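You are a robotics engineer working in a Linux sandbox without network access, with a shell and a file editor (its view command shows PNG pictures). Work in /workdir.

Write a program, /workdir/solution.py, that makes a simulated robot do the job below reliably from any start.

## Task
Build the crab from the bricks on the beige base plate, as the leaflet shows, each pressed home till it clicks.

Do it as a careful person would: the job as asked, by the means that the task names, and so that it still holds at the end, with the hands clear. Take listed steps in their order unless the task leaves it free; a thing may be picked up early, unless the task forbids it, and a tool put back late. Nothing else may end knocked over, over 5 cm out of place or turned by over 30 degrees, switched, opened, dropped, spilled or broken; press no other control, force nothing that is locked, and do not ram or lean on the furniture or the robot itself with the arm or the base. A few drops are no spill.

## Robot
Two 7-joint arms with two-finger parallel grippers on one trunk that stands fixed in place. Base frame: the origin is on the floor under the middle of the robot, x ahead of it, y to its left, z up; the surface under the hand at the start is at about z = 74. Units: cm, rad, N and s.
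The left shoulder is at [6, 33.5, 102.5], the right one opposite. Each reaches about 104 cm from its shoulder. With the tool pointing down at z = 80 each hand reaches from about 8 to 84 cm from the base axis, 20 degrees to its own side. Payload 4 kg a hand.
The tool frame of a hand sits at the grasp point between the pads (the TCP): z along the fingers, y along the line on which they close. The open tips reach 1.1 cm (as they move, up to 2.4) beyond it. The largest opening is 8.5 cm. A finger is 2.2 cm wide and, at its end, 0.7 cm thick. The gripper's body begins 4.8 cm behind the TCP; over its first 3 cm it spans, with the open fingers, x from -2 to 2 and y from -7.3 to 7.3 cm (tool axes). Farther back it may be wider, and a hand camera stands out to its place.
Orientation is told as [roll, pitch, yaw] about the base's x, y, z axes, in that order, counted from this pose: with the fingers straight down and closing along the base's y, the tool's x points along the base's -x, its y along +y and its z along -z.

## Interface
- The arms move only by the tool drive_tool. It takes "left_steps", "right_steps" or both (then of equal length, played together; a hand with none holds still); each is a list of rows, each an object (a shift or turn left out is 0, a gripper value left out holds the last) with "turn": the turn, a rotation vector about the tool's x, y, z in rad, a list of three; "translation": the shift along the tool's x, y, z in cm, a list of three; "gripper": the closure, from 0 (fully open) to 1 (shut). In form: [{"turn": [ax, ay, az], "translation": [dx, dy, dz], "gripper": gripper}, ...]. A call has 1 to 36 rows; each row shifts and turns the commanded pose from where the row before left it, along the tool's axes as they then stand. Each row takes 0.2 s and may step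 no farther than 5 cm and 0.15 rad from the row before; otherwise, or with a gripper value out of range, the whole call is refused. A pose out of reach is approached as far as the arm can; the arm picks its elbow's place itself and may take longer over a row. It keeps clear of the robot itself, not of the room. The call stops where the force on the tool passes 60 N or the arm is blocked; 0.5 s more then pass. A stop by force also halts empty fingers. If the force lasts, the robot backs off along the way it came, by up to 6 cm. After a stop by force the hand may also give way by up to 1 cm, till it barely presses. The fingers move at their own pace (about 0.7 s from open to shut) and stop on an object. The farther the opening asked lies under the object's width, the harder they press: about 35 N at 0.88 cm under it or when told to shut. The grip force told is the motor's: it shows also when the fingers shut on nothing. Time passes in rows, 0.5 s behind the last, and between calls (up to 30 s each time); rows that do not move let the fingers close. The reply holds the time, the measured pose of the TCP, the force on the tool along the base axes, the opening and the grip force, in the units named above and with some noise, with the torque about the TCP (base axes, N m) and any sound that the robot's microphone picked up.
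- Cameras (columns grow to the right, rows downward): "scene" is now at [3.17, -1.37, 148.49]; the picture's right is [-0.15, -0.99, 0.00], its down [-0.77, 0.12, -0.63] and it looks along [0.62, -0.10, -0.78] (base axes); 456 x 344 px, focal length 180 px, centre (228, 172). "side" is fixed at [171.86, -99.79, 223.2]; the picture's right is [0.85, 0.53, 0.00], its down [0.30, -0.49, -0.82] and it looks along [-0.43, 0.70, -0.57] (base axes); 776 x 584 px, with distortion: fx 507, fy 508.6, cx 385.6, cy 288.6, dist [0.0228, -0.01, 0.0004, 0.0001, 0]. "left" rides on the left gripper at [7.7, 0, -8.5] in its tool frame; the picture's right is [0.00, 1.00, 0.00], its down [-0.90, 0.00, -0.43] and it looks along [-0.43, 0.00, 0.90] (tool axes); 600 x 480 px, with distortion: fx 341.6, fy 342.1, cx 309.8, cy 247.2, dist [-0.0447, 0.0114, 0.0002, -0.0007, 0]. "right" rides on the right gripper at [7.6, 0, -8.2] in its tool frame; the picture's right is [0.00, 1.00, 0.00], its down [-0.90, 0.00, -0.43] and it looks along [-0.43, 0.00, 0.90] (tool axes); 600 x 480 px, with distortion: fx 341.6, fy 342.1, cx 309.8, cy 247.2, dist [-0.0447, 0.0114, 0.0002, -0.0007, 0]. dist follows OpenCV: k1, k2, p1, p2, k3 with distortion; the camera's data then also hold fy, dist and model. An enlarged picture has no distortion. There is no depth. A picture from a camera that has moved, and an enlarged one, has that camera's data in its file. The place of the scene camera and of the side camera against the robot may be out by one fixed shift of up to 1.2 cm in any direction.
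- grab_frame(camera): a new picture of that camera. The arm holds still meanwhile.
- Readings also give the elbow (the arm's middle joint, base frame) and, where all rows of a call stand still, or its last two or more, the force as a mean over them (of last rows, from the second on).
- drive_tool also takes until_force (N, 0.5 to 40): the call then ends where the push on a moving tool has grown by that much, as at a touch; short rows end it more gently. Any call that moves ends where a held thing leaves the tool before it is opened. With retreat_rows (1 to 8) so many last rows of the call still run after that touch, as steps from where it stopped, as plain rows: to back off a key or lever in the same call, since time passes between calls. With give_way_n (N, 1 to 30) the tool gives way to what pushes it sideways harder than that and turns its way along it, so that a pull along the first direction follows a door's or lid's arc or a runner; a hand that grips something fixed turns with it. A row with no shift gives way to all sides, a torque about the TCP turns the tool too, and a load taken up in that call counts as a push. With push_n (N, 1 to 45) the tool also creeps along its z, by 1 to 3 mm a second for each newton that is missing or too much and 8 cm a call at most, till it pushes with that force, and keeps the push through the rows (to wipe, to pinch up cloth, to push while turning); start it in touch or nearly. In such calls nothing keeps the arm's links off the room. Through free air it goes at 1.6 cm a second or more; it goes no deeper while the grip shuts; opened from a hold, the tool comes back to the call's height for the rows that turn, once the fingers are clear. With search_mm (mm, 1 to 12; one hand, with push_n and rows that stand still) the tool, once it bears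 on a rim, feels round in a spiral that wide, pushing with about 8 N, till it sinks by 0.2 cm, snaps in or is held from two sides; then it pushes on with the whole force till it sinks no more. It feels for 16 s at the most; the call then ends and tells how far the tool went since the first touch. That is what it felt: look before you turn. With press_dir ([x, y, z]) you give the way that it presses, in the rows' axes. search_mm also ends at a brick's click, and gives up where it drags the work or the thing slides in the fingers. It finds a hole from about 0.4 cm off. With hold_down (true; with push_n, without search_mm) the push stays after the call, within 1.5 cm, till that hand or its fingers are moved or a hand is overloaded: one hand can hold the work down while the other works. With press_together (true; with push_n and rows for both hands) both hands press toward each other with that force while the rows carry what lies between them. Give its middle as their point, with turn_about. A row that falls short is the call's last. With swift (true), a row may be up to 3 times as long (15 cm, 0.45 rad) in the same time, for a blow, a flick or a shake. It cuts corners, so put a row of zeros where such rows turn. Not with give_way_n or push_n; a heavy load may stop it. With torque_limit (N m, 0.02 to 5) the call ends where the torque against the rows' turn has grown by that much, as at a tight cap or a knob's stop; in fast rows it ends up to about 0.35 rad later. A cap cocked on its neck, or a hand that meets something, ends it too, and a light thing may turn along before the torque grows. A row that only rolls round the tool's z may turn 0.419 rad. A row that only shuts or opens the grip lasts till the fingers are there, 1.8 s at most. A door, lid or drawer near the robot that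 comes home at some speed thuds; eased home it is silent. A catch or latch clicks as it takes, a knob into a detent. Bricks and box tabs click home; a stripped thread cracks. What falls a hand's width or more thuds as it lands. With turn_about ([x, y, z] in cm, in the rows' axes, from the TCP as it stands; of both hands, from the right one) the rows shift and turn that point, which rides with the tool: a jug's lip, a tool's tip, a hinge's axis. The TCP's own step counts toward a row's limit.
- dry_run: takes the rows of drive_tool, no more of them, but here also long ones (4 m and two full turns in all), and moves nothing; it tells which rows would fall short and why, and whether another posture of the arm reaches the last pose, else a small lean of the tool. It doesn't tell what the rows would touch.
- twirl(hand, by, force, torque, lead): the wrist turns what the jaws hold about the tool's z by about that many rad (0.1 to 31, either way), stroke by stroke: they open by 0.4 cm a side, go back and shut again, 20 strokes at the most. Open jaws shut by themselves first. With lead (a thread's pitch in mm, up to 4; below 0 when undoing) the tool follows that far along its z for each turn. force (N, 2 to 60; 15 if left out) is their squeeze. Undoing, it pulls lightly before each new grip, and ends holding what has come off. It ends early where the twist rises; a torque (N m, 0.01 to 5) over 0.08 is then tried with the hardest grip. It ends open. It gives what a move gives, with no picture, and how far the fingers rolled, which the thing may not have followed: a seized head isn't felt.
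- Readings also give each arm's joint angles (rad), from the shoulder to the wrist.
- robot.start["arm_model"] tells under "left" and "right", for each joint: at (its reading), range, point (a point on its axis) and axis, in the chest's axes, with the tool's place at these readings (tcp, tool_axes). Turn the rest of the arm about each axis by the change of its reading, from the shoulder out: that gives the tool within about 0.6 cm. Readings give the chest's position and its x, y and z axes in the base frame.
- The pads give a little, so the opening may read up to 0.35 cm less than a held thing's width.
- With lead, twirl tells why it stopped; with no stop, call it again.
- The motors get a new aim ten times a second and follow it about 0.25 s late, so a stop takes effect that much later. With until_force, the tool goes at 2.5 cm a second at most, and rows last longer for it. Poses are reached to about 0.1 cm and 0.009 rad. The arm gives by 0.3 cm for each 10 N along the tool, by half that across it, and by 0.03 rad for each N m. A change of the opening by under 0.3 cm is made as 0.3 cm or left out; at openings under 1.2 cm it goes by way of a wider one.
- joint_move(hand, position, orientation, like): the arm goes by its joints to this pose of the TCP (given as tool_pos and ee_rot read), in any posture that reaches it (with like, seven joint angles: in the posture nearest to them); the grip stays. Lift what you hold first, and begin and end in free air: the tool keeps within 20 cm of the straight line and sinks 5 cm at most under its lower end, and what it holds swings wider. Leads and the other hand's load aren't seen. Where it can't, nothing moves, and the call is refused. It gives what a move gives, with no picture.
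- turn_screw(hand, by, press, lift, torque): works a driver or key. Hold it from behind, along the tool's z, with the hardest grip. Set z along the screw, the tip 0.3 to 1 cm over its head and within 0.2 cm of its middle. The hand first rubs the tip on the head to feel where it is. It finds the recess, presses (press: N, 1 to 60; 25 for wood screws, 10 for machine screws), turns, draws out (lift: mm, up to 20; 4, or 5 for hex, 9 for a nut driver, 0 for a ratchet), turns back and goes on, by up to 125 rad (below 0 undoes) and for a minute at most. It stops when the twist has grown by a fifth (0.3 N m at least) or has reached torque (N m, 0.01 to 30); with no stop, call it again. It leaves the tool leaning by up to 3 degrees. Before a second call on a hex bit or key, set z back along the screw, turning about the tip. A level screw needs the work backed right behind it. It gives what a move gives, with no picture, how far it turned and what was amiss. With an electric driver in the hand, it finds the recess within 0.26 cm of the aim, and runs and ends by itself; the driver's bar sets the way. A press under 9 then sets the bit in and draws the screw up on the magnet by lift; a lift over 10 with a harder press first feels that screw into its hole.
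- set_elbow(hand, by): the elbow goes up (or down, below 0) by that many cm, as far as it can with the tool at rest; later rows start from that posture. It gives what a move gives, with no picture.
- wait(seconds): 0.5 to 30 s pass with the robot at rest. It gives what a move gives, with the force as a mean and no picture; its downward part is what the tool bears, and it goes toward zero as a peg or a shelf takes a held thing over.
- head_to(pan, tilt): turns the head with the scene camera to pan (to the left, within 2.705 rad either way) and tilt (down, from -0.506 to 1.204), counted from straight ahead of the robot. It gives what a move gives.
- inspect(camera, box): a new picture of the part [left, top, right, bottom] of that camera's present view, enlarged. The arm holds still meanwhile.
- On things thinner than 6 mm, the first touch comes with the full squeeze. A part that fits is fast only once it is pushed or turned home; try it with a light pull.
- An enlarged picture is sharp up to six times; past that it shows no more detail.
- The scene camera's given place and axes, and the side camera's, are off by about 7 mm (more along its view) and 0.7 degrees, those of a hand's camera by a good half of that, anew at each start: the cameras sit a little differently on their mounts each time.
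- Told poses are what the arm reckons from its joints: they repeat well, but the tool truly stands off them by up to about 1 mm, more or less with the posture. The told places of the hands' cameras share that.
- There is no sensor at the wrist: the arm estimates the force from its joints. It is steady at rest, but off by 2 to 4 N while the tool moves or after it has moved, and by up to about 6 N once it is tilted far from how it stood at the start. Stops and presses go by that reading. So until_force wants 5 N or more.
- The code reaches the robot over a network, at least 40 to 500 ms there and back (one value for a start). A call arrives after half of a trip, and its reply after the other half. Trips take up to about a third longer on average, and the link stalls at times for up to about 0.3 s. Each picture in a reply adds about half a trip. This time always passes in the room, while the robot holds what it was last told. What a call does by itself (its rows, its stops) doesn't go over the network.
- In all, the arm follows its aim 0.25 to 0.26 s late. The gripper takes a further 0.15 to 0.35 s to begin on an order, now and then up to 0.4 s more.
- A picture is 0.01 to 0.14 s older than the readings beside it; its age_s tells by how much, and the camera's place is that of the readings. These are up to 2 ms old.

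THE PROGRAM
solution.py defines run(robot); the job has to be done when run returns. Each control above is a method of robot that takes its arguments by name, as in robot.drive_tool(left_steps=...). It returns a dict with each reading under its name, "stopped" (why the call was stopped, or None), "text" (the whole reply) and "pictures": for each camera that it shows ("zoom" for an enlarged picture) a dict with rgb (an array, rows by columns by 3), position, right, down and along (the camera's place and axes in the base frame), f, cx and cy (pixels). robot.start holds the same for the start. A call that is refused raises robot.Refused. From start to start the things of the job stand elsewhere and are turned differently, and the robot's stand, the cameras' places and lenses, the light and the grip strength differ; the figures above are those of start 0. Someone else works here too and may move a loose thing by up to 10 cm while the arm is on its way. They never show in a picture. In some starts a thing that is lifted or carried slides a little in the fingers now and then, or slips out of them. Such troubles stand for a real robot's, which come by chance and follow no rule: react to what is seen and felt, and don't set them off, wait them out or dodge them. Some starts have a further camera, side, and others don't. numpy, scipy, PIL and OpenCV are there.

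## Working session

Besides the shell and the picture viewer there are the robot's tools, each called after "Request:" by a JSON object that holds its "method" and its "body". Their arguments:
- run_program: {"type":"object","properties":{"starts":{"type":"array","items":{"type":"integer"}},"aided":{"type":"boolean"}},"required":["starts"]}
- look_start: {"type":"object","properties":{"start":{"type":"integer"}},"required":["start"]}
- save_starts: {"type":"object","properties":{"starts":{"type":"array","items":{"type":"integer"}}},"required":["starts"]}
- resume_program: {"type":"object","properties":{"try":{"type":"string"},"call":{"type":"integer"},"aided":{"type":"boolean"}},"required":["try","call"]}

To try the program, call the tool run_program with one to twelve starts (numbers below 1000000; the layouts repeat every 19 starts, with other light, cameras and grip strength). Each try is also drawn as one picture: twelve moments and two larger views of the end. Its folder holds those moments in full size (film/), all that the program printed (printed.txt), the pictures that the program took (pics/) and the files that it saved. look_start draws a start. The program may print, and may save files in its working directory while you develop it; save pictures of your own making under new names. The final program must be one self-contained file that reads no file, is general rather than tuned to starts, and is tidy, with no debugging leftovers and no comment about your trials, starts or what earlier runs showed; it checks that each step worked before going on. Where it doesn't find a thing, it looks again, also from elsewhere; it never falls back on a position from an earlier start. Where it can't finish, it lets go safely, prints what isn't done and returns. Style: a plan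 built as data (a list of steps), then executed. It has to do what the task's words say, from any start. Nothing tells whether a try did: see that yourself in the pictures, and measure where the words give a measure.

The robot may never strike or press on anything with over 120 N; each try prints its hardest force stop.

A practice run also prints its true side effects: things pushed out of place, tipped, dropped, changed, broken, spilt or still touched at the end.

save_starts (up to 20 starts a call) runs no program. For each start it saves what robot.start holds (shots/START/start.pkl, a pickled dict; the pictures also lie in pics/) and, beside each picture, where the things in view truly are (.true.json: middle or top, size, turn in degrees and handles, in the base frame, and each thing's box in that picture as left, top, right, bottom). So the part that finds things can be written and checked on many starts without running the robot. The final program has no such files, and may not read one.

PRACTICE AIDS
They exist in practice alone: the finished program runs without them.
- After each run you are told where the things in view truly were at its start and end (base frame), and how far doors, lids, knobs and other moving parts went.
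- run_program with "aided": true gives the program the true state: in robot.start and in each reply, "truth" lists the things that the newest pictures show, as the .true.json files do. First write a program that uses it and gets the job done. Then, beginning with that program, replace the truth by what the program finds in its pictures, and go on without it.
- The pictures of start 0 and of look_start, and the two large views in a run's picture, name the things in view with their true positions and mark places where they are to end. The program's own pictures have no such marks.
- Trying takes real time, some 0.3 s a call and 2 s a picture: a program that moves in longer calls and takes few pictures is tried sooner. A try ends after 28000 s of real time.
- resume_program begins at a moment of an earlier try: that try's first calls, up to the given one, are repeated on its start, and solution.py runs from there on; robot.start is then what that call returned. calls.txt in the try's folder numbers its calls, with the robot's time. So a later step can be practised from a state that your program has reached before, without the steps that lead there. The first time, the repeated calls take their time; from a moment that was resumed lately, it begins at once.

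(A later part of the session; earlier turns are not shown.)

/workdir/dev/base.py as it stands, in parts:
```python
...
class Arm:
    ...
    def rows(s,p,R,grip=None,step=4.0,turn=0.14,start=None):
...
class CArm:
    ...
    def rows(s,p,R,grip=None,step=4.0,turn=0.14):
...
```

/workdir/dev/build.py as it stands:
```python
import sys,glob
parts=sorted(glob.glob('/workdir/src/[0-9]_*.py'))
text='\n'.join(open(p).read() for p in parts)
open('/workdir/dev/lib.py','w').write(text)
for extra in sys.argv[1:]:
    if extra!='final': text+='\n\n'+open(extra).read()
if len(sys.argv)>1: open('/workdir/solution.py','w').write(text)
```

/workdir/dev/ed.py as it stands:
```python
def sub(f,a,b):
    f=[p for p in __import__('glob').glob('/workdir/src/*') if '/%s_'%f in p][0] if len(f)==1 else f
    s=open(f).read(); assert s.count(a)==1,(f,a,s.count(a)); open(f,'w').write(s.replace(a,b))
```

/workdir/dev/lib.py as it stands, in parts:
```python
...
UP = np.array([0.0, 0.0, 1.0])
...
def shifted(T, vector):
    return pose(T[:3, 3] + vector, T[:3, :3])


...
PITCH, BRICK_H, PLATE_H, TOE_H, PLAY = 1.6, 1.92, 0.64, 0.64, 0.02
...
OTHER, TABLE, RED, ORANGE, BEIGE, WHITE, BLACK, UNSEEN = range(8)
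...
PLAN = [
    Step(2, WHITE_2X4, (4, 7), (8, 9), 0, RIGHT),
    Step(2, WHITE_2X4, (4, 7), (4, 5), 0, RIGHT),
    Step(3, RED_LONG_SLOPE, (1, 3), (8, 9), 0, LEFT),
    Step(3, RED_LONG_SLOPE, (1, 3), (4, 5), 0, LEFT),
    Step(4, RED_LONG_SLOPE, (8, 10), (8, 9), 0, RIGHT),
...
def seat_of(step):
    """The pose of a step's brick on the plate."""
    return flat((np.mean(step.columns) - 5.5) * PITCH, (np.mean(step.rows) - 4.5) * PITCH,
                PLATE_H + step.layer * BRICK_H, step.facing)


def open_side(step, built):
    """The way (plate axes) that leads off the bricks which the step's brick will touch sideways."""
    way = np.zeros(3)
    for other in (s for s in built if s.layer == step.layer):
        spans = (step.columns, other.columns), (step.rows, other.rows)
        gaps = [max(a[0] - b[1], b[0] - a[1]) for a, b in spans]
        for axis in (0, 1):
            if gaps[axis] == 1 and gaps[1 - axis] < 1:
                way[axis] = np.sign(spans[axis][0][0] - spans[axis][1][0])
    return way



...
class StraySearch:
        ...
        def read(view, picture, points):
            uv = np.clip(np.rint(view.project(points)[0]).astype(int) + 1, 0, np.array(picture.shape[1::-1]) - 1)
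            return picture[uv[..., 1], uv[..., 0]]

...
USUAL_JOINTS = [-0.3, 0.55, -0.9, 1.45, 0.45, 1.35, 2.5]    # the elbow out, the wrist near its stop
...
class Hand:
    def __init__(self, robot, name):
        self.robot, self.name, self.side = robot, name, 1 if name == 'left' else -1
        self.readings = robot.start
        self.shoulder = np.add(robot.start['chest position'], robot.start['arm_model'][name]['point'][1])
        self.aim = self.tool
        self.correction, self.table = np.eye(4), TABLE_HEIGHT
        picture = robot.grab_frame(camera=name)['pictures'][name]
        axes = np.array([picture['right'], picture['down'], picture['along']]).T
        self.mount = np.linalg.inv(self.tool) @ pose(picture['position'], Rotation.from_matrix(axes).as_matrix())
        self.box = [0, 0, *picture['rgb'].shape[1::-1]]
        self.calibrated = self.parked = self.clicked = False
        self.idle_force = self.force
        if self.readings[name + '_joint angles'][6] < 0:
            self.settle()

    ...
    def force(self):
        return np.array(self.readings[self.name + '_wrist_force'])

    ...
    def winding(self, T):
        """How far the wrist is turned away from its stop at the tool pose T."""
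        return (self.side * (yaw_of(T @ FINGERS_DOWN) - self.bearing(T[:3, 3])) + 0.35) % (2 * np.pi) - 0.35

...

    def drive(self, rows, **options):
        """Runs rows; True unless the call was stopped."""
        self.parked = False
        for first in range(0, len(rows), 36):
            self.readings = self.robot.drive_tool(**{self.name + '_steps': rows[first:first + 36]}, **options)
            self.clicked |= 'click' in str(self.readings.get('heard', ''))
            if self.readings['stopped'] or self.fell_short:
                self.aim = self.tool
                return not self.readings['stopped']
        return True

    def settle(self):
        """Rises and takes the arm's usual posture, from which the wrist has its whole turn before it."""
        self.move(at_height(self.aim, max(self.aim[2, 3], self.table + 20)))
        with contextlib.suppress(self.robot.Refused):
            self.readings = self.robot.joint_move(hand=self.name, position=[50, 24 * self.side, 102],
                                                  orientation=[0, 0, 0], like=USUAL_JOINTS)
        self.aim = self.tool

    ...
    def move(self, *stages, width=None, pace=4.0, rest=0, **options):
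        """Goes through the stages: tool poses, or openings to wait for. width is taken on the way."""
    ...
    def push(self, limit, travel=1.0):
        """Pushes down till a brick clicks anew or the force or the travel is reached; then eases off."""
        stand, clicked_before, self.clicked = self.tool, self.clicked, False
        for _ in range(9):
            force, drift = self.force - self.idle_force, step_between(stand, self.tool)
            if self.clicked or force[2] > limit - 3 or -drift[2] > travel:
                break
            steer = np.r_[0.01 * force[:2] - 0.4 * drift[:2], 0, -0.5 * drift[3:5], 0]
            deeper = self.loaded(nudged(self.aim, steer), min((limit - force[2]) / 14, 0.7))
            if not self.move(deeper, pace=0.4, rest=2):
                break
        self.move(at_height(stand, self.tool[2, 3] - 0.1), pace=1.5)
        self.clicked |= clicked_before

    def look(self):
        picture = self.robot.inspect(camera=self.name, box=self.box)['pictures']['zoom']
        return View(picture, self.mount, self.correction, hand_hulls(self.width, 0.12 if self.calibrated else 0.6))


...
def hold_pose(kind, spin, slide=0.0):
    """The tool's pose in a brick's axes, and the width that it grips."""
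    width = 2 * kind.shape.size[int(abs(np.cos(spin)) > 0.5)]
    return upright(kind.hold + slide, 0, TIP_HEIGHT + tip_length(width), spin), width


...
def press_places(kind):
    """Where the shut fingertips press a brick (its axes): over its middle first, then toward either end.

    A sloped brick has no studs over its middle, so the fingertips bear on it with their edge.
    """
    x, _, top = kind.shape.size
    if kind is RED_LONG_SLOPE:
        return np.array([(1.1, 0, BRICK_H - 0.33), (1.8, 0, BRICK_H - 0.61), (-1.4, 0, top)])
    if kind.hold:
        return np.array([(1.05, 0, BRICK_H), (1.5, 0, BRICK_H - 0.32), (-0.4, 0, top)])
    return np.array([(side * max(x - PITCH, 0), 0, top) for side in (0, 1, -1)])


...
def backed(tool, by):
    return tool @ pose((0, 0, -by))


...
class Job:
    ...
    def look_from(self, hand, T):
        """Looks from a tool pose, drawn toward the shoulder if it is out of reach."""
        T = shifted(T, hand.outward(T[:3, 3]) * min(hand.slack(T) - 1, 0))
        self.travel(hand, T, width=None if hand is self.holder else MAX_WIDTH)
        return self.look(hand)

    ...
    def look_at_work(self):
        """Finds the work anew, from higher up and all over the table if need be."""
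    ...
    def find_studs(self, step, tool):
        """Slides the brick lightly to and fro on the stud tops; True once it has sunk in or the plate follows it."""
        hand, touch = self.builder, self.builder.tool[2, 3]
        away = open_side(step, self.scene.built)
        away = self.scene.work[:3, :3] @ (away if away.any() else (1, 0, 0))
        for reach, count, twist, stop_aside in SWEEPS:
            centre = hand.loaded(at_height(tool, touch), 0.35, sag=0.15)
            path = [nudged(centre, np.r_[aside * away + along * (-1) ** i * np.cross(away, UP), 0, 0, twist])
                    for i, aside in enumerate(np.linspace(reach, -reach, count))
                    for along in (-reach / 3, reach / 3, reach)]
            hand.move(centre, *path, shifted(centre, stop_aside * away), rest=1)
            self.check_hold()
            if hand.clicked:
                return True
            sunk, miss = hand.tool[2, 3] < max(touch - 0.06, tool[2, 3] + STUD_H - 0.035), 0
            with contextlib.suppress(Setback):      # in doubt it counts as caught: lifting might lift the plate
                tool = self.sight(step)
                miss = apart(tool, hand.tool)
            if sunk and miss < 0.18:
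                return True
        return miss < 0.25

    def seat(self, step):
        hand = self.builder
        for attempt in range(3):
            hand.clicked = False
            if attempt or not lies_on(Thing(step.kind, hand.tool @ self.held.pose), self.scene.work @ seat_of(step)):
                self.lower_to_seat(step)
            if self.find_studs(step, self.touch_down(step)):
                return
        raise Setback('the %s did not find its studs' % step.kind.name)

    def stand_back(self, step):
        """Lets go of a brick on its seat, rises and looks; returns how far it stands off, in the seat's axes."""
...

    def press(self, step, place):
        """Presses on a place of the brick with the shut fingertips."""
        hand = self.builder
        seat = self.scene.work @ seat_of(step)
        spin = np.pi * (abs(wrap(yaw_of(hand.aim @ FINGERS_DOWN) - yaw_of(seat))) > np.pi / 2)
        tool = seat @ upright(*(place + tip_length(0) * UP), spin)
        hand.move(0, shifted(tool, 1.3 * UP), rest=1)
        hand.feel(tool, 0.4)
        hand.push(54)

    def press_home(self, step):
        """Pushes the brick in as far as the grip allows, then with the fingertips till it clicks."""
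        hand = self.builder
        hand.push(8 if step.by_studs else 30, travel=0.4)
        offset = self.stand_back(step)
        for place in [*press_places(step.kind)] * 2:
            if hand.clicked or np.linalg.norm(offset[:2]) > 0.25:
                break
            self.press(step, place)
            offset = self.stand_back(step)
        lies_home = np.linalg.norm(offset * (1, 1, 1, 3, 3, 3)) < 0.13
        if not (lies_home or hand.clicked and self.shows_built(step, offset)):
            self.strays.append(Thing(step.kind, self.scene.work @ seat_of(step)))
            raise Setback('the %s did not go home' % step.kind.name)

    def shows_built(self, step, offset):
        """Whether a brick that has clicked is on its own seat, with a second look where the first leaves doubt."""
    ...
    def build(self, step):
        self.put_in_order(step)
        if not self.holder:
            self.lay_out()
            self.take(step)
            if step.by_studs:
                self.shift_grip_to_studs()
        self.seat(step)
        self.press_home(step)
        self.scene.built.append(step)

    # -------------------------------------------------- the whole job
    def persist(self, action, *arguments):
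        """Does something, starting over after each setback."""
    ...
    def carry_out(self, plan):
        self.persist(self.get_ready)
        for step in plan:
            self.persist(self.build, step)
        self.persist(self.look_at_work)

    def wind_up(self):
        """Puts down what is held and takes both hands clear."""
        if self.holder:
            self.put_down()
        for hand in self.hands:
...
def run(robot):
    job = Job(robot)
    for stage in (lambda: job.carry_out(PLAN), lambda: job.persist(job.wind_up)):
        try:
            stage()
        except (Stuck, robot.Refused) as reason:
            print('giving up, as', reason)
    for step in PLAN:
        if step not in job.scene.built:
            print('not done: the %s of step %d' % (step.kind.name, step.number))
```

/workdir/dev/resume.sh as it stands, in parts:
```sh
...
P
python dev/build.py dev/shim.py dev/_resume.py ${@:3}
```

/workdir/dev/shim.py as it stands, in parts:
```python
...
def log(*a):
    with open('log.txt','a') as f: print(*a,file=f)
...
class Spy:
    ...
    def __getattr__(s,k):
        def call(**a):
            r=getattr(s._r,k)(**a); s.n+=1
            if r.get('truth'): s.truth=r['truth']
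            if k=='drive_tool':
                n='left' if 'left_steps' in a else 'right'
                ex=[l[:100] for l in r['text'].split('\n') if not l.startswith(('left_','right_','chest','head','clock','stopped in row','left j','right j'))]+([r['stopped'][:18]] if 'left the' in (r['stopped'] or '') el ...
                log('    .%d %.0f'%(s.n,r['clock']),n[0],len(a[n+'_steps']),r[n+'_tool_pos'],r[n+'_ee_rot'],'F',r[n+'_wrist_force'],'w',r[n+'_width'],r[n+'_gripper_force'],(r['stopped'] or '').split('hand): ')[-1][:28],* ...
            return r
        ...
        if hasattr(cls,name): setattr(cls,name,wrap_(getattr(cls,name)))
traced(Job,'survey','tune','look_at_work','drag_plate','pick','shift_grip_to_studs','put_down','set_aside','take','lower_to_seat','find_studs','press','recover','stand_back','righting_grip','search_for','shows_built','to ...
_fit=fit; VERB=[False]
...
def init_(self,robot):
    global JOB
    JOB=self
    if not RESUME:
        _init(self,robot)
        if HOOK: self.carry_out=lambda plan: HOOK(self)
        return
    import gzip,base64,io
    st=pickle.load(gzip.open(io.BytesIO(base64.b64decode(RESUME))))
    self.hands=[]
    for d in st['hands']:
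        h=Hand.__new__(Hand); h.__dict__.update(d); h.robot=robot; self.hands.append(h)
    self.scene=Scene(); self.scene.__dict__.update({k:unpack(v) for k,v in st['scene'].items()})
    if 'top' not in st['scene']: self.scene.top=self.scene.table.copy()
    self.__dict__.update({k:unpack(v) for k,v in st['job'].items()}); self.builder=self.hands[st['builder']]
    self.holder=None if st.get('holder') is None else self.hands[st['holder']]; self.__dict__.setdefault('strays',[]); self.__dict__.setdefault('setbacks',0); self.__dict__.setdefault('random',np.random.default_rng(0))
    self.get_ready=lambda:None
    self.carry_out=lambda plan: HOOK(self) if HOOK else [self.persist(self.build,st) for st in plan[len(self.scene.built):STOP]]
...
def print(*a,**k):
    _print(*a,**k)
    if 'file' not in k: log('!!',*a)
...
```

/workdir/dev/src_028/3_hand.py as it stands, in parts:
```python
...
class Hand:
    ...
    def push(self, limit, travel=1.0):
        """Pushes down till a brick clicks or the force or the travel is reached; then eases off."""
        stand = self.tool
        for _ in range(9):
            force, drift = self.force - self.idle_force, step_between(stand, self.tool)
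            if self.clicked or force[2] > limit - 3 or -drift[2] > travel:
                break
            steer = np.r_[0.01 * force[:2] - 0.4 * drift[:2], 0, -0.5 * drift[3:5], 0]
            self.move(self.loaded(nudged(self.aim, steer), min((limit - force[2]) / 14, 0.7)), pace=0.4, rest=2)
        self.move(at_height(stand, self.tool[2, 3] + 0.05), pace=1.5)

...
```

```bash
cd /workdir && dev/S 548 584 runs/036_start103 | grep -v "fit " | cut -c1-125; grep -n "click, click" runs/0*/log.txt | cut -c1-170; dev/S 503 510 runs/033_start16 | grep -v "fit "| cut -c1-125
```

```text
.549 1036 r 5 [57.78 -9.15 81.83] [.002 -.002 2.677] F [1.0 -.7 -.3] w 3.17 24.8 touch
< touch_down (57.73 -9.13 81.56 y-26.8 t.2)
> find_studs step11[17] (57.73 -9.13 81.56 y-26.8 t.2) #549 1126s
.550 1041 r 24 [57.82 -9.16 81.8] [-.007 .005 2.67] F [1.6 -.4 2.6] w 3.17 24.8
< find_studs True
.552 1043 r 4 [57.74 -9.17 81.54] [-.002 .0 2.671] F [1.3 .7 9.2] w 3.17 24.2 heard: click
.553 1044 r 1 [57.72 -9.17 81.54] [-.002 .005 2.67] F [-.5 .9 .9] w 3.17 24.9
> stand_back step11[17] #553 1148s
.554 1045 r 3 [57.74 -9.18 83.97] [-.01 .007 2.67] F [-.3 -.2 -1.0] w 4.03 .1
.555 1046 r 4 [57.77 -9.22 86.49] [-.01 .007 2.67] F [-.4 .7 -1.0] w 6.04 .0
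< stand_back [-.013 .007 .016 .005 -.005 .001]
== state 556 built 18
> take step12[18] #556 1152s
> pick left black round(57.36 31.01 74.04 y.0 t.0) grip(57.37 31.01 77.11 y120.0 t.0)w1.52 #556 1152s
.557 1050 r 8 [49.84 -36.04 94.01] [-.005 .0 2.177] F [.7 -.6 -.3] w 6.04 .0
.558 1051 l 4 [57.42 31.04 86.03] [-.003 .004 -1.045] F [.1 -1.0 -.6] w 3.83 .1
 saw #559 1 of 2
.560 1053 l 4 [57.42 30.93 79.41] [-.003 .004 -1.045] F [-1.0 -.9 -1.2] w 2.84 .1
.561 1055 l 6 [57.23 30.93 77.08] [-.003 .004 -1.045] F [-.6 -1.2 1.3] w 2.84 .2
.562 1056 l 1 [57.32 30.92 77.08] [-.003 .004 -1.045] F [-.5 -.3 .0] w 1.55 24.7 heard: pop
> put_down step=step12[18] #562 1160s
.563 1059 l 11 [59.12 9.02 80.18] [-.002 .002 -2.091] F [-.2 -.3 .4] w 1.55 24.3
.564 1062 l 12 [59.0 9.09 77.08] [-.002 .003 -2.09] F [-.8 .9 1.6] w 1.55 25.1 touch
.565 1064 l 4 [59.0 9.02 80.14] [.0 .003 -2.09] F [.5 .5 -1.4] w 2.84 .1
> pick right black round(58.98 9.07 74.06 y60.3 t.0) grip(58.98 9.07 77.13 y-29.7 t.0)w1.52 #565 1168s
.566 1067 l 9 [50.06 36.07 93.96] [-.002 -.005 -1.609] F [.9 -1.1 .0] w 2.84 .0
.567 1070 r 12 [58.76 9.09 86.29] [-.007 .0 2.623] F [-1.0 -.4 -1.4] w 3.83 .1
 saw #568 3 of 2 plate (59.15 -6.35 74.04 y-117.1 t.4)
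.569 1072 r 4 [58.8 9.18 79.64] [-.007 .0 2.623] F [-1.0 .1 -.2] w 2.84 .0
.570 1074 r 6 [58.87 9.16 77.07] [.002 .004 2.623] F [-1.4 .4 -.1] w 2.84 .1
.571 1075 r 1 [58.88 9.16 77.1] [.002 .004 2.623] F [-1.3 .5 .0] w 1.55 24.5
> lower_to_seat step12[18] #571 1176s
.572 1077 r 8 [59.3 -3.81 85.18] [-.005 .009 2.665] F [-.4 .9 -.9] w 1.55 24.8
.574 1079 r 2 [59.43 -3.82 84.52] [-.005 .007 2.674] F [-.2 .2 .0] w 1.55 24.6
> touch_down step12[18] #574 1181s
.576 1081 r 5 [59.53 -3.75 83.9] [-.005 .009 2.665] F [-.4 1.3 .7] w 1.55 25.0 touch
< touch_down (59.51 -3.80 83.49 y-27.1 t.3)
> find_studs step12[18] (59.51 -3.80 83.49 y-27.1 t.3) #576 1185s
.577 1086 r 24 [59.43 -3.84 83.59] [.0 -.004 2.667] F [.3 -1.1 .0] w 1.55 24.8
< find_studs True
.579 1088 r 4 [59.44 -3.87 83.48] [.002 .0 2.665] F [.6 -.6 8.3] w 1.55 24.6 heard: click
.580 1088 r 1 [59.47 -3.87 83.49] [.003 -.007 2.665] F [-.6 -.4 2.6] w 1.55 25.0
> stand_back step12[18] #580 1206s
.581 1090 r 3 [59.43 -3.88 85.93] [.003 -.007 2.665] F [.1 -.8 -1.1] w 2.44 .1
.582 1091 r 4 [59.45 -3.87 88.39] [.003 -.007 2.665] F [.3 -.1 -.7] w 6.04 .1
< stand_back [-.003 .001 -.044 -.002 .001 -0. ]
== state 583 built 19
> take step12[19] #583 1211s
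> pick left black round(61.49 22.51 74.08 y.0 t.0) grip(61.49 22.51 77.15 y60.0 t.0)w1.52 #583 1211s
.584 1094 r 9 [50.11 -36.03 94.09] [.0 -.002 2.108] F [1.3 .1 -.8] w 6.04 .1
runs/022_start10/log.txt:923:    .539 1060 r 5 [60.44, -14.42, 83.62] [0.002, 0.0, -2.625] F [-1.9, 1.0, 3.5] w 1.57 36.6  heard: click, click
.503 1015 r 24 [63.42 -8.53 81.82] [-.005 .005 -2.768] F [.2 -.6 2.9] w 3.16 29.2 stops so far: 1
< find_studs True
.505 1016 r 4 [63.37 -8.58 81.54] [-.007 .002 -2.77] F [1.3 1.0 7.6] w 3.16 29.5 stops so far: 1
.506 1018 r 4 [63.36 -8.56 81.52] [-.002 .004 -2.77] F [2.7 .3 15.1] w 3.16 29.4 heard: click stops so far: 1
.507 1019 r 1 [63.35 -8.58 81.52] [-.007 .0 -2.77] F [-.6 -.4 .6] w 3.16 29.5 stops so far: 1
> stand_back step11[16] #507 1259s
.508 1020 r 3 [63.38 -8.51 84.08] [-.009 .004 -2.77] F [-1.0 -1.0 -.1] w 4.05 .0 heard: pop stops so far: 1
.509 1022 r 4 [63.41 -8.52 86.59] [-.009 .004 -2.77] F [-.8 -.5 .4] w 6.05 .0 stops so far: 1
< stand_back [.007 .009 .029 .007 -.004 -.001]
== state 510 built 17
> take step11[17] #510 1263s
> pick right white 2x2(73.00 -46.61 74.05 y15.5 t.1) grip(73.00 -46.60 77.03 y15.5 t.1)w3.16 #510 1263s
```

```bash
cd /workdir && cp -r src dev/src_037 && python - <<'P'
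import sys; sys.path.insert(0,'dev')
from ed import sub
sub('3','''        self.calibrated = self.parked = self.clicked = False
''','''        self.calibrated = self.parked = False
        self.clicks = 0     # of bricks going home, less the pops of bricks coming loose
''')
sub('3','''    def drive(self, rows, **options):
''','''    def call(self, control, **arguments):
        """Works a control of the robot, and listens meanwhile."""
        reply = control(**arguments)
        heard = str(reply.get('heard', ''))
        self.clicks += heard.count('click') - heard.count('pop')
        return reply

    def drive(self, rows, **options):
''')
sub('3','''            self.readings = self.robot.drive_tool(**{self.name + '_steps': rows[first:first + 36]}, **options)
            self.clicked |= 'click' in str(self.readings.get('heard', ''))
''','''            steps = {self.name + '_steps': rows[first:first + 36]}
            self.readings = self.call(self.robot.drive_tool, **steps, **options)
''')
sub('3','''            self.readings = self.robot.joint_move(hand=self.name, position=[50, 24 * self.side, 102],
                                                  orientation=[0, 0, 0], like=USUAL_JOINTS)
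''','''            self.readings = self.call(self.robot.joint_move, hand=self.name, position=[50, 24 * self.side, 102],
                                      orientation=[0, 0, 0], like=USUAL_JOINTS)
''')
sub('3',"self.robot.inspect(camera=self.name, box=self.box)","self.call(self.robot.inspect, camera=self.name, box=self.box)")
sub('3','''        """Pushes down till a brick clicks anew or the force or the travel is reached; then eases off."""
        stand, clicked_before, self.clicked = self.tool, self.clicked, False
''','''        """Pushes down till a brick clicks or the force or the travel is reached; then eases off."""
        stand, clicks = self.tool, self.clicks
''')
sub('3',"if self.clicked or force[2]","if self.clicks > clicks or force[2]")
sub('3','''        self.clicked |= clicked_before
''','')
sub('5',"(1.05, 0, BRICK_H), (1.5","(0.92, 0, BRICK_H), (1.5")
sub('6','''            if hand.clicked:
                return True
            sunk''','''            sunk''')
sub('6','''            hand.clicked = False
''','')
sub('6','''    def press(self, step, place):
''','''    def press(self, step, place, force):
''')
sub('6',"hand.push(54)","hand.push(force)")
sub('6','''    def press_home(self, step):
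        """Pushes the brick in as far as the grip allows, then with the fingertips till it clicks."""
        hand = self.builder
        hand.push(8 if step.by_studs else 30, travel=0.4)
        offset = self.stand_back(step)
        for place in [*press_places(step.kind)] * 2:
            if hand.clicked or np.linalg.norm(offset[:2]) > 0.25:
                break
            self.press(step, place)
            offset = self.stand_back(step)
        lies_home = np.linalg.norm(offset * (1, 1, 1, 3, 3, 3)) < 0.13
        if not (lies_home or hand.clicked and self.shows_built(step, offset)):
''','''    def press_home(self, step, clicks_before):
        """Pushes the brick in as far as the grip allows, then with the fingertips till it clicks.

        A small brick gets the fingertips in any case, as letting go of it may lift one of its edges.
        """
        hand, small = self.builder, step.kind.shape.radius < 2 * PITCH - 0.5
        hand.push(8 if step.by_studs else 30, travel=0.4)
        offset = self.stand_back(step)
        for presses, place in enumerate([*press_places(step.kind)] * 2):
            clicked = hand.clicks > clicks_before
            if clicked and (presses or not small) or np.linalg.norm(offset[:2]) > 0.25:
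                break
            self.press(step, place, 22 if clicked else 54)
            offset = self.stand_back(step)
        lies_home = np.linalg.norm(offset * (1, 1, 1, 3, 3, 3)) < 0.13
        if not (lies_home or hand.clicks > clicks_before and self.shows_built(step, offset)):
''')
sub('6','''        self.seat(step)
        self.press_home(step)
        self.scene.built.append(step)
''','''        clicks = self.builder.clicks
        self.seat(step)
        self.press_home(step, clicks)
        self.scene.built.append(step)

    def loose_bricks(self):
        """How many of the built bricks are not home, to judge by what was heard."""
        return len(self.scene.built) - sum(hand.clicks for hand in self.hands)

    def press_again(self, step):
        """Presses a built brick once more, and with it those that it stands on."""
        hand = self.builder
        self.look_at_work()
        tools = [backed(self.scene.work @ seat_of(step) @ hold_pose(step.kind, spin)[0], 5) for spin in (0, np.pi)]
        self.look_from(hand, min(tools, key=lambda tool: abs(hand.winding(tool) - np.pi)))
        self.press(step, press_places(step.kind)[0], 45)
        hand.move(shifted(hand.aim, 3 * UP))
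''')
sub('6','''        self.persist(self.look_at_work)

''','''        self.persist(self.look_at_work)
        for step in reversed(plan):
            if self.loose_bricks() > 0 and is_topmost(step, plan):
                self.persist(self.press_again, step)

''')
sub('6','''            print('not done: the %s of step %d' % (step.kind.name, step.number))''','''            print('not done: the %s of step %d' % (step.kind.name, step.number))
    if job.loose_bricks() > 0:
        print('not done: %d of the bricks in place did not click home' % job.loose_bricks())''')
sub('1','''def open_side(step, built):
    """The way (plate axes) that leads off the bricks which the step's brick will touch sideways."""
    way = np.zeros(3)
    for other in (s for s in built if s.layer == step.layer):
        spans = (step.columns, other.columns), (step.rows, other.rows)
        gaps = [max(a[0] - b[1], b[0] - a[1]) for a, b in spans]
        for axis in (0, 1):
            if gaps[axis] == 1 and gaps[1 - axis] < 1:
                way[axis] = np.sign(spans[axis][0][0] - spans[axis][1][0])
    return way
''','''def studs_apart(step, other):
    """By how many columns, and by how many rows, two bricks are apart; under 1 where they overlap."""
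    return [max(a[0] - b[1], b[0] - a[1]) for a, b in ((step.columns, other.columns), (step.rows, other.rows))]


def is_topmost(step, plan):
    return all(other.layer <= step.layer or max(studs_apart(step, other)) > 0 for other in plan)


def open_side(step, built):
    """The way (plate axes) that leads off the bricks which the step's brick will touch sideways."""
    way = np.zeros(3)
    for other in (s for s in built if s.layer == step.layer):
        gaps = studs_apart(step, other)
        for axis in (0, 1):
            if gaps[axis] == 1 and gaps[1 - axis] < 1:
                way[axis] = np.sign((seat_of(step) - seat_of(other))[axis, 3])
    return way
''')
s=open('dev/shim.py').read()
s=s.replace("            if k=='drive_tool':\n","            if k!='drive_tool' and r.get('heard'): log('    OTHER',k,s.n,'heard:',r['heard'])\n            if k=='drive_tool':\n")
s=s.replace("h.robot=robot; self.hands.append(h)","h.robot=robot; h.__dict__.setdefault('clicks',0); self.hands.append(h)")
s=s.replace("'grip_in_place')","'grip_in_place','press_again')")
open('dev/shim.py','w').write(s)
s=open('dev/R').read()
s=s.replace("            if 'thud' in l:","            if 'pop' in l: r['ev'].append('POP#'+n)\n            if 'thud' in l:").replace("        if l.startswith('!!')","        if 'OTHER' in l: r['ev'].append(l.strip())\n        if l.startswith('!!')")
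open('dev/R','w').write(s)
P
grep -n "clicked" src/*.py; awk 'length>120' src/*.py; python dev/build.py && python - <<'P'
import sys; sys.path.insert(0,'/workdir/dev')
import lib as L, numpy as np
print([i for i,s in enumerate(L.PLAN) if L.is_topmost(s,L.PLAN)])
print({k.name:round(k.shape.radius,2) for k in L.KINDS})
print([(i,L.open_side(s,L.PLAN[:i])[:2].tolist()) for i,s in enumerate(L.PLAN) if L.open_side(s,L.PLAN[:i]).any()])
P
```

```text
src/6_job.py:614:            clicked = hand.clicks > clicks_before
src/6_job.py:615:            if clicked and (presses or not small) or np.linalg.norm(offset[:2]) > 0.25:
src/6_job.py:617:            self.press(step, place, 22 if clicked else 54)
src/6_job.py:625:        """Whether a brick that has clicked is on its own seat, with a second look where the first leaves doubt."""
[8, 9, 13, 14, 15, 18, 19]
{'white 2x4 brick': np.float64(3.55), 'white 2x2 brick': np.float64(2.23), 'orange 2x4 brick': np.float64(3.55), 'orange 2x2 sloped brick': np.float64(2.23), 'red 2x4 brick': np.float64(3.55), 'red 2x6 brick': np.float64(5.03), 'red 2x3 sloped brick': np.float64(2.86), 'red 2x4 sloped brick': np.float64(3.55), 'black round brick': np.float64(0.76)}
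[(2, [-1.0, 0.0]), (3, [-1.0, 0.0]), (4, [1.0, 0.0]), (5, [1.0, 0.0]), (6, [0.0, -1.0]), (7, [0.0, -1.0]), (11, [-1.0, 0.0]), (12, [1.0, 0.0]), (14, [-1.0, 0.0]), (15, [1.0, 0.0]), (16, [0.0, -1.0]), (17, [0.0, -1.0])]
```

```bash
cd /workdir && ls && ls dev src && wc -l src/* && cat dev/build.py && cat dev/shim.py
```

```text
dev
pics
runs
shots
solution.py
src
start0
dev:
L
Q
R
S
_drop.py
_hook.py
_ready.py
_recheck.py
_resume.py
_stop.py
_studfirst.py
a.png
b.png
base.py
build.py
colours.pkl
comp.py
comp2.py
data.py
det.py
draw.py
ed.py
layouts.py
leaflet.png
lib.py
lib_old.py
mosaic.png
old_job.py
pixels.pkl
resume.sh
sheet.py
shim.py
sol_028.py
src_021
src_022
src_024
src_028
src_037
strays.pkl
t1.py
t10.py
t11.py
t12.py
t13.py
t14.py
t15.py
t16.py
t17.py
t18.py
t19.py
t2.py
t20.py
t21.py
t22.py
t23.py
t24.py
t25.py
t26.py
t27.py
t28.py
t29.py
t3.py
t30.py
t31.py
t32.py
t33.py
t34.py
t4.py
t5.py
t6.py
t7.py
t8.py
t9.py
views.py
vis.py

src:
1_model.py
2_vision.py
3_hand.py
4_scene.py
5_grips.py
6_job.py
  212 src/1_model.py
  461 src/2_vision.py
  185 src/3_hand.py
  158 src/4_scene.py
  131 src/5_grips.py
  711 src/6_job.py
 1858 total
import sys,glob
parts=sorted(glob.glob('/workdir/src/[0-9]_*.py'))
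text='\n'.join(open(p).read() for p in parts)
open('/workdir/dev/lib.py','w').write(text)
for extra in sys.argv[1:]:
    if extra!='final': text+='\n\n'+open(extra).read()
if len(sys.argv)>1: open('/workdir/solution.py','w').write(text)
# ---- development shim
import pickle, time, traceback, functools, copyreg, os
T0=time.time()
def log(*a):
    with open('log.txt','a') as f: print(*a,file=f)
def fmt(T): return '(%.2f %.2f %.2f y%.1f t%.1f)'%(*T[:3,3],np.degrees(yaw_of(T)),np.degrees(np.arccos(min(1,abs(T[2,2])))))
def show(a):
    if isinstance(a,Hand): return a.name
    if isinstance(a,Thing): return a.kind.name+fmt(a.pose)
    if isinstance(a,Step): return 'step%d[%d]'%(a.number,PLAN.index(a))
    if isinstance(a,Grip): return 'grip'+fmt(a.tool)+'w%.2f'%a.width
    if isinstance(a,Kind): return a.name
    if isinstance(a,np.ndarray) and a.shape==(4,4): return fmt(a)
    if isinstance(a,np.ndarray): return str(a.round(3))
    if isinstance(a,(tuple,list)): return '['+','.join(show(x) for x in a[:4])+']' if len(a)<9 else '[%d]'%len(a)
    if isinstance(a,float): return '%.2f'%a
    if isinstance(a,View): return 'view#%s'%getattr(a,'call','')
    return str(a)[:40]
class Spy:
    def __init__(s,r): s._r=r; s.n=0; s.start=r.start; s.Refused=r.Refused; s.truth=None
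    def __getattr__(s,k):
        def call(**a):
            r=getattr(s._r,k)(**a); s.n+=1
            if r.get('truth'): s.truth=r['truth']
            if k!='drive_tool' and r.get('heard'): log('    OTHER',k,s.n,'heard:',r['heard'])
            if k=='drive_tool':
                n='left' if 'left_steps' in a else 'right'
                ex=[l[:100] for l in r['text'].split('\n') if not l.startswith(('left_','right_','chest','head','clock','stopped in row','left j','right j'))]+([r['stopped'][:18]] if 'left the' in (r['stopped'] or '') else [])
                log('    .%d %.0f'%(s.n,r['clock']),n[0],len(a[n+'_steps']),r[n+'_tool_pos'],r[n+'_ee_rot'],'F',r[n+'_wrist_force'],'w',r[n+'_width'],r[n+'_gripper_force'],(r['stopped'] or '').split('hand): ')[-1][:28],*ex)
            return r
        return call
def traced(cls,*names):
    for name in names:
        def wrap_(f,name=name):
            @functools.wraps(f)
            def g(self,*a,**k):
                log('>',name,*map(show,a),*[q+'='+show(v) for q,v in k.items()],'#%d %.0fs'%(SPY.n,time.time()-T0))
                r=f(self,*a,**k)
                if r is not None: log('<',name,show(r))
                return r
            return g
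        if hasattr(cls,name): setattr(cls,name,wrap_(getattr(cls,name)))
traced(Job,'survey','tune','look_at_work','drag_plate','pick','shift_grip_to_studs','put_down','set_aside','take','lower_to_seat','find_studs','press','recover','stand_back','righting_grip','search_for','shows_built','touch_down','grip_in_place','press_again')
_fit=fit; VERB=[False]
def fit(view,parts,T,*a,**k):
    r=_fit(view,parts,T,*a,**k)
    if VERB[0]: log('  fit',parts[0].kind.name,fmt(r.pose),'d',step_between(T,r.pose).round(3),'o%.2f e%.0f'%(r.outline,r.evidence))
    return r
def verbose(cls,*names):
    for name in names:
        def wrap_(f):
            def g(self,*a,**k):
                VERB[0]=True
                try: return f(self,*a,**k)
                finally: VERB[0]=False
            return g
        if hasattr(cls,name): setattr(cls,name,wrap_(getattr(cls,name)))
verbose(Job,'sight','stand_back')
_look=Hand.look
def look_(self):
    v=_look(self); v.call=SPY.n
    with open('views.txt','a') as f: print(repr((SPY.n,self.name,self.width,float(self.table),self.mount.round(5).tolist(),self.correction.round(5).tolist(),len(JOB.scene.built),None if JOB.scene.work is None else JOB.scene.work.round(5).tolist(),None if JOB.held is None else (JOB.held[0].name,JOB.held[1].round(5).tolist()))),file=f)
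    return v
Hand.look=look_
_update=Scene.update
def update_(self,view,*a,**k):
    r=_update(self,view,*a,**k); log('  saw #%d'%view.call,len(r),'of',len(self.bricks),'plate '+fmt(self.work) if any(t.kind is PLATE for t in r) else ''); return r
Scene.update=update_
_cal=calibrate
def calibrate(*a):
    r=_cal(*a); log('  calibration',None if r is None else step_between(np.eye(4),r).round(4),'table',a[2]); return r
ALLK={k.name:k for k in KINDS+[PLATE,HAND_OVER]}
def pack(o):
    if isinstance(o,Thing): return ('T',o.kind.name,o.pose)
    if isinstance(o,Step): return ('S',PLAN.index(o))
    if isinstance(o,list): return [pack(x) for x in o]
    return o
def unpack(o):
    if isinstance(o,tuple) and o and o[0]=='T': return Thing(ALLK[o[1]],o[2])
    if isinstance(o,tuple) and o and o[0]=='S': return PLAN[o[1]]
    if isinstance(o,list): return [unpack(x) for x in o]
    return o
def save_state(job):
    st=dict(hands=[{k:v for k,v in h.__dict__.items() if k!='robot'} for h in job.hands],scene={k:pack(v) for k,v in job.scene.__dict__.items()},
            job={k:pack(v) for k,v in job.__dict__.items() if k not in('hands','scene','builder','holder') and not callable(v)},holder=job.holder and job.hands.index(job.holder),builder=job.hands.index(job.builder))
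    import gzip; pickle.dump(st,gzip.open('state_%d.pkl'%SPY.n,'wb')); log('== state',SPY.n,'built',len(job.scene.built))
_rec=Job.recover
def rec_(self,*a):
    save_state(self); return _rec(self,*a)
Job.recover=rec_
_fs=find_stray
def find_stray(*a):
    r=_fs(*a); log('  stray',show(r),r and r.pose[2,:3].round(2)); return r
_lay=Job.lay_out
def lay_(self,*a):
    save_state(self); return _lay(self,*a)
Job.lay_out=lay_
_init=Job.__init__
def init_(self,robot):
    global JOB
    JOB=self
    if not RESUME:
        _init(self,robot)
        if HOOK: self.carry_out=lambda plan: HOOK(self)
        return
    import gzip,base64,io
    st=pickle.load(gzip.open(io.BytesIO(base64.b64decode(RESUME))))
    self.hands=[]
    for d in st['hands']:
        h=Hand.__new__(Hand); h.__dict__.update(d); h.robot=robot; h.__dict__.setdefault('clicks',0); self.hands.append(h)
    self.scene=Scene(); self.scene.__dict__.update({k:unpack(v) for k,v in st['scene'].items()})
    if 'top' not in st['scene']: self.scene.top=self.scene.table.copy()
    self.__dict__.update({k:unpack(v) for k,v in st['job'].items()}); self.builder=self.hands[st['builder']]
    self.holder=None if st.get('holder') is None else self.hands[st['holder']]; self.__dict__.setdefault('strays',[]); self.__dict__.setdefault('setbacks',0); self.__dict__.setdefault('random',np.random.default_rng(0))
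    self.get_ready=lambda:None
    self.carry_out=lambda plan: HOOK(self) if HOOK else [self.persist(self.build,st) for st in plan[len(self.scene.built):STOP]]
Job.__init__=init_
_run=run; RESUME=None; HOOK=None; STOP=None; N0=0
_print=print
def print(*a,**k):
    _print(*a,**k)
    if 'file' not in k: log('!!',*a)
def run(robot):
    global SPY
    SPY=Spy(robot); SPY.n=N0
    try: _run(SPY)
    except Exception: log(traceback.format_exc())
    log('end #%d %.0fs real, cpu %.0f'%(SPY.n,time.time()-T0,time.process_time()))
_wind=Job.wind_up
def wind_(self):
    if SPY.truth and not getattr(self,'dumped',0):
        self.dumped=1; seen={}
        for t in SPY.truth: log('  TRUE',t['name'],t.get('centre'),t.get('yaw'),t.get('tilt'),t.get('foot_top_z'))
    return _wind(self)
Job.wind_up=wind_
```

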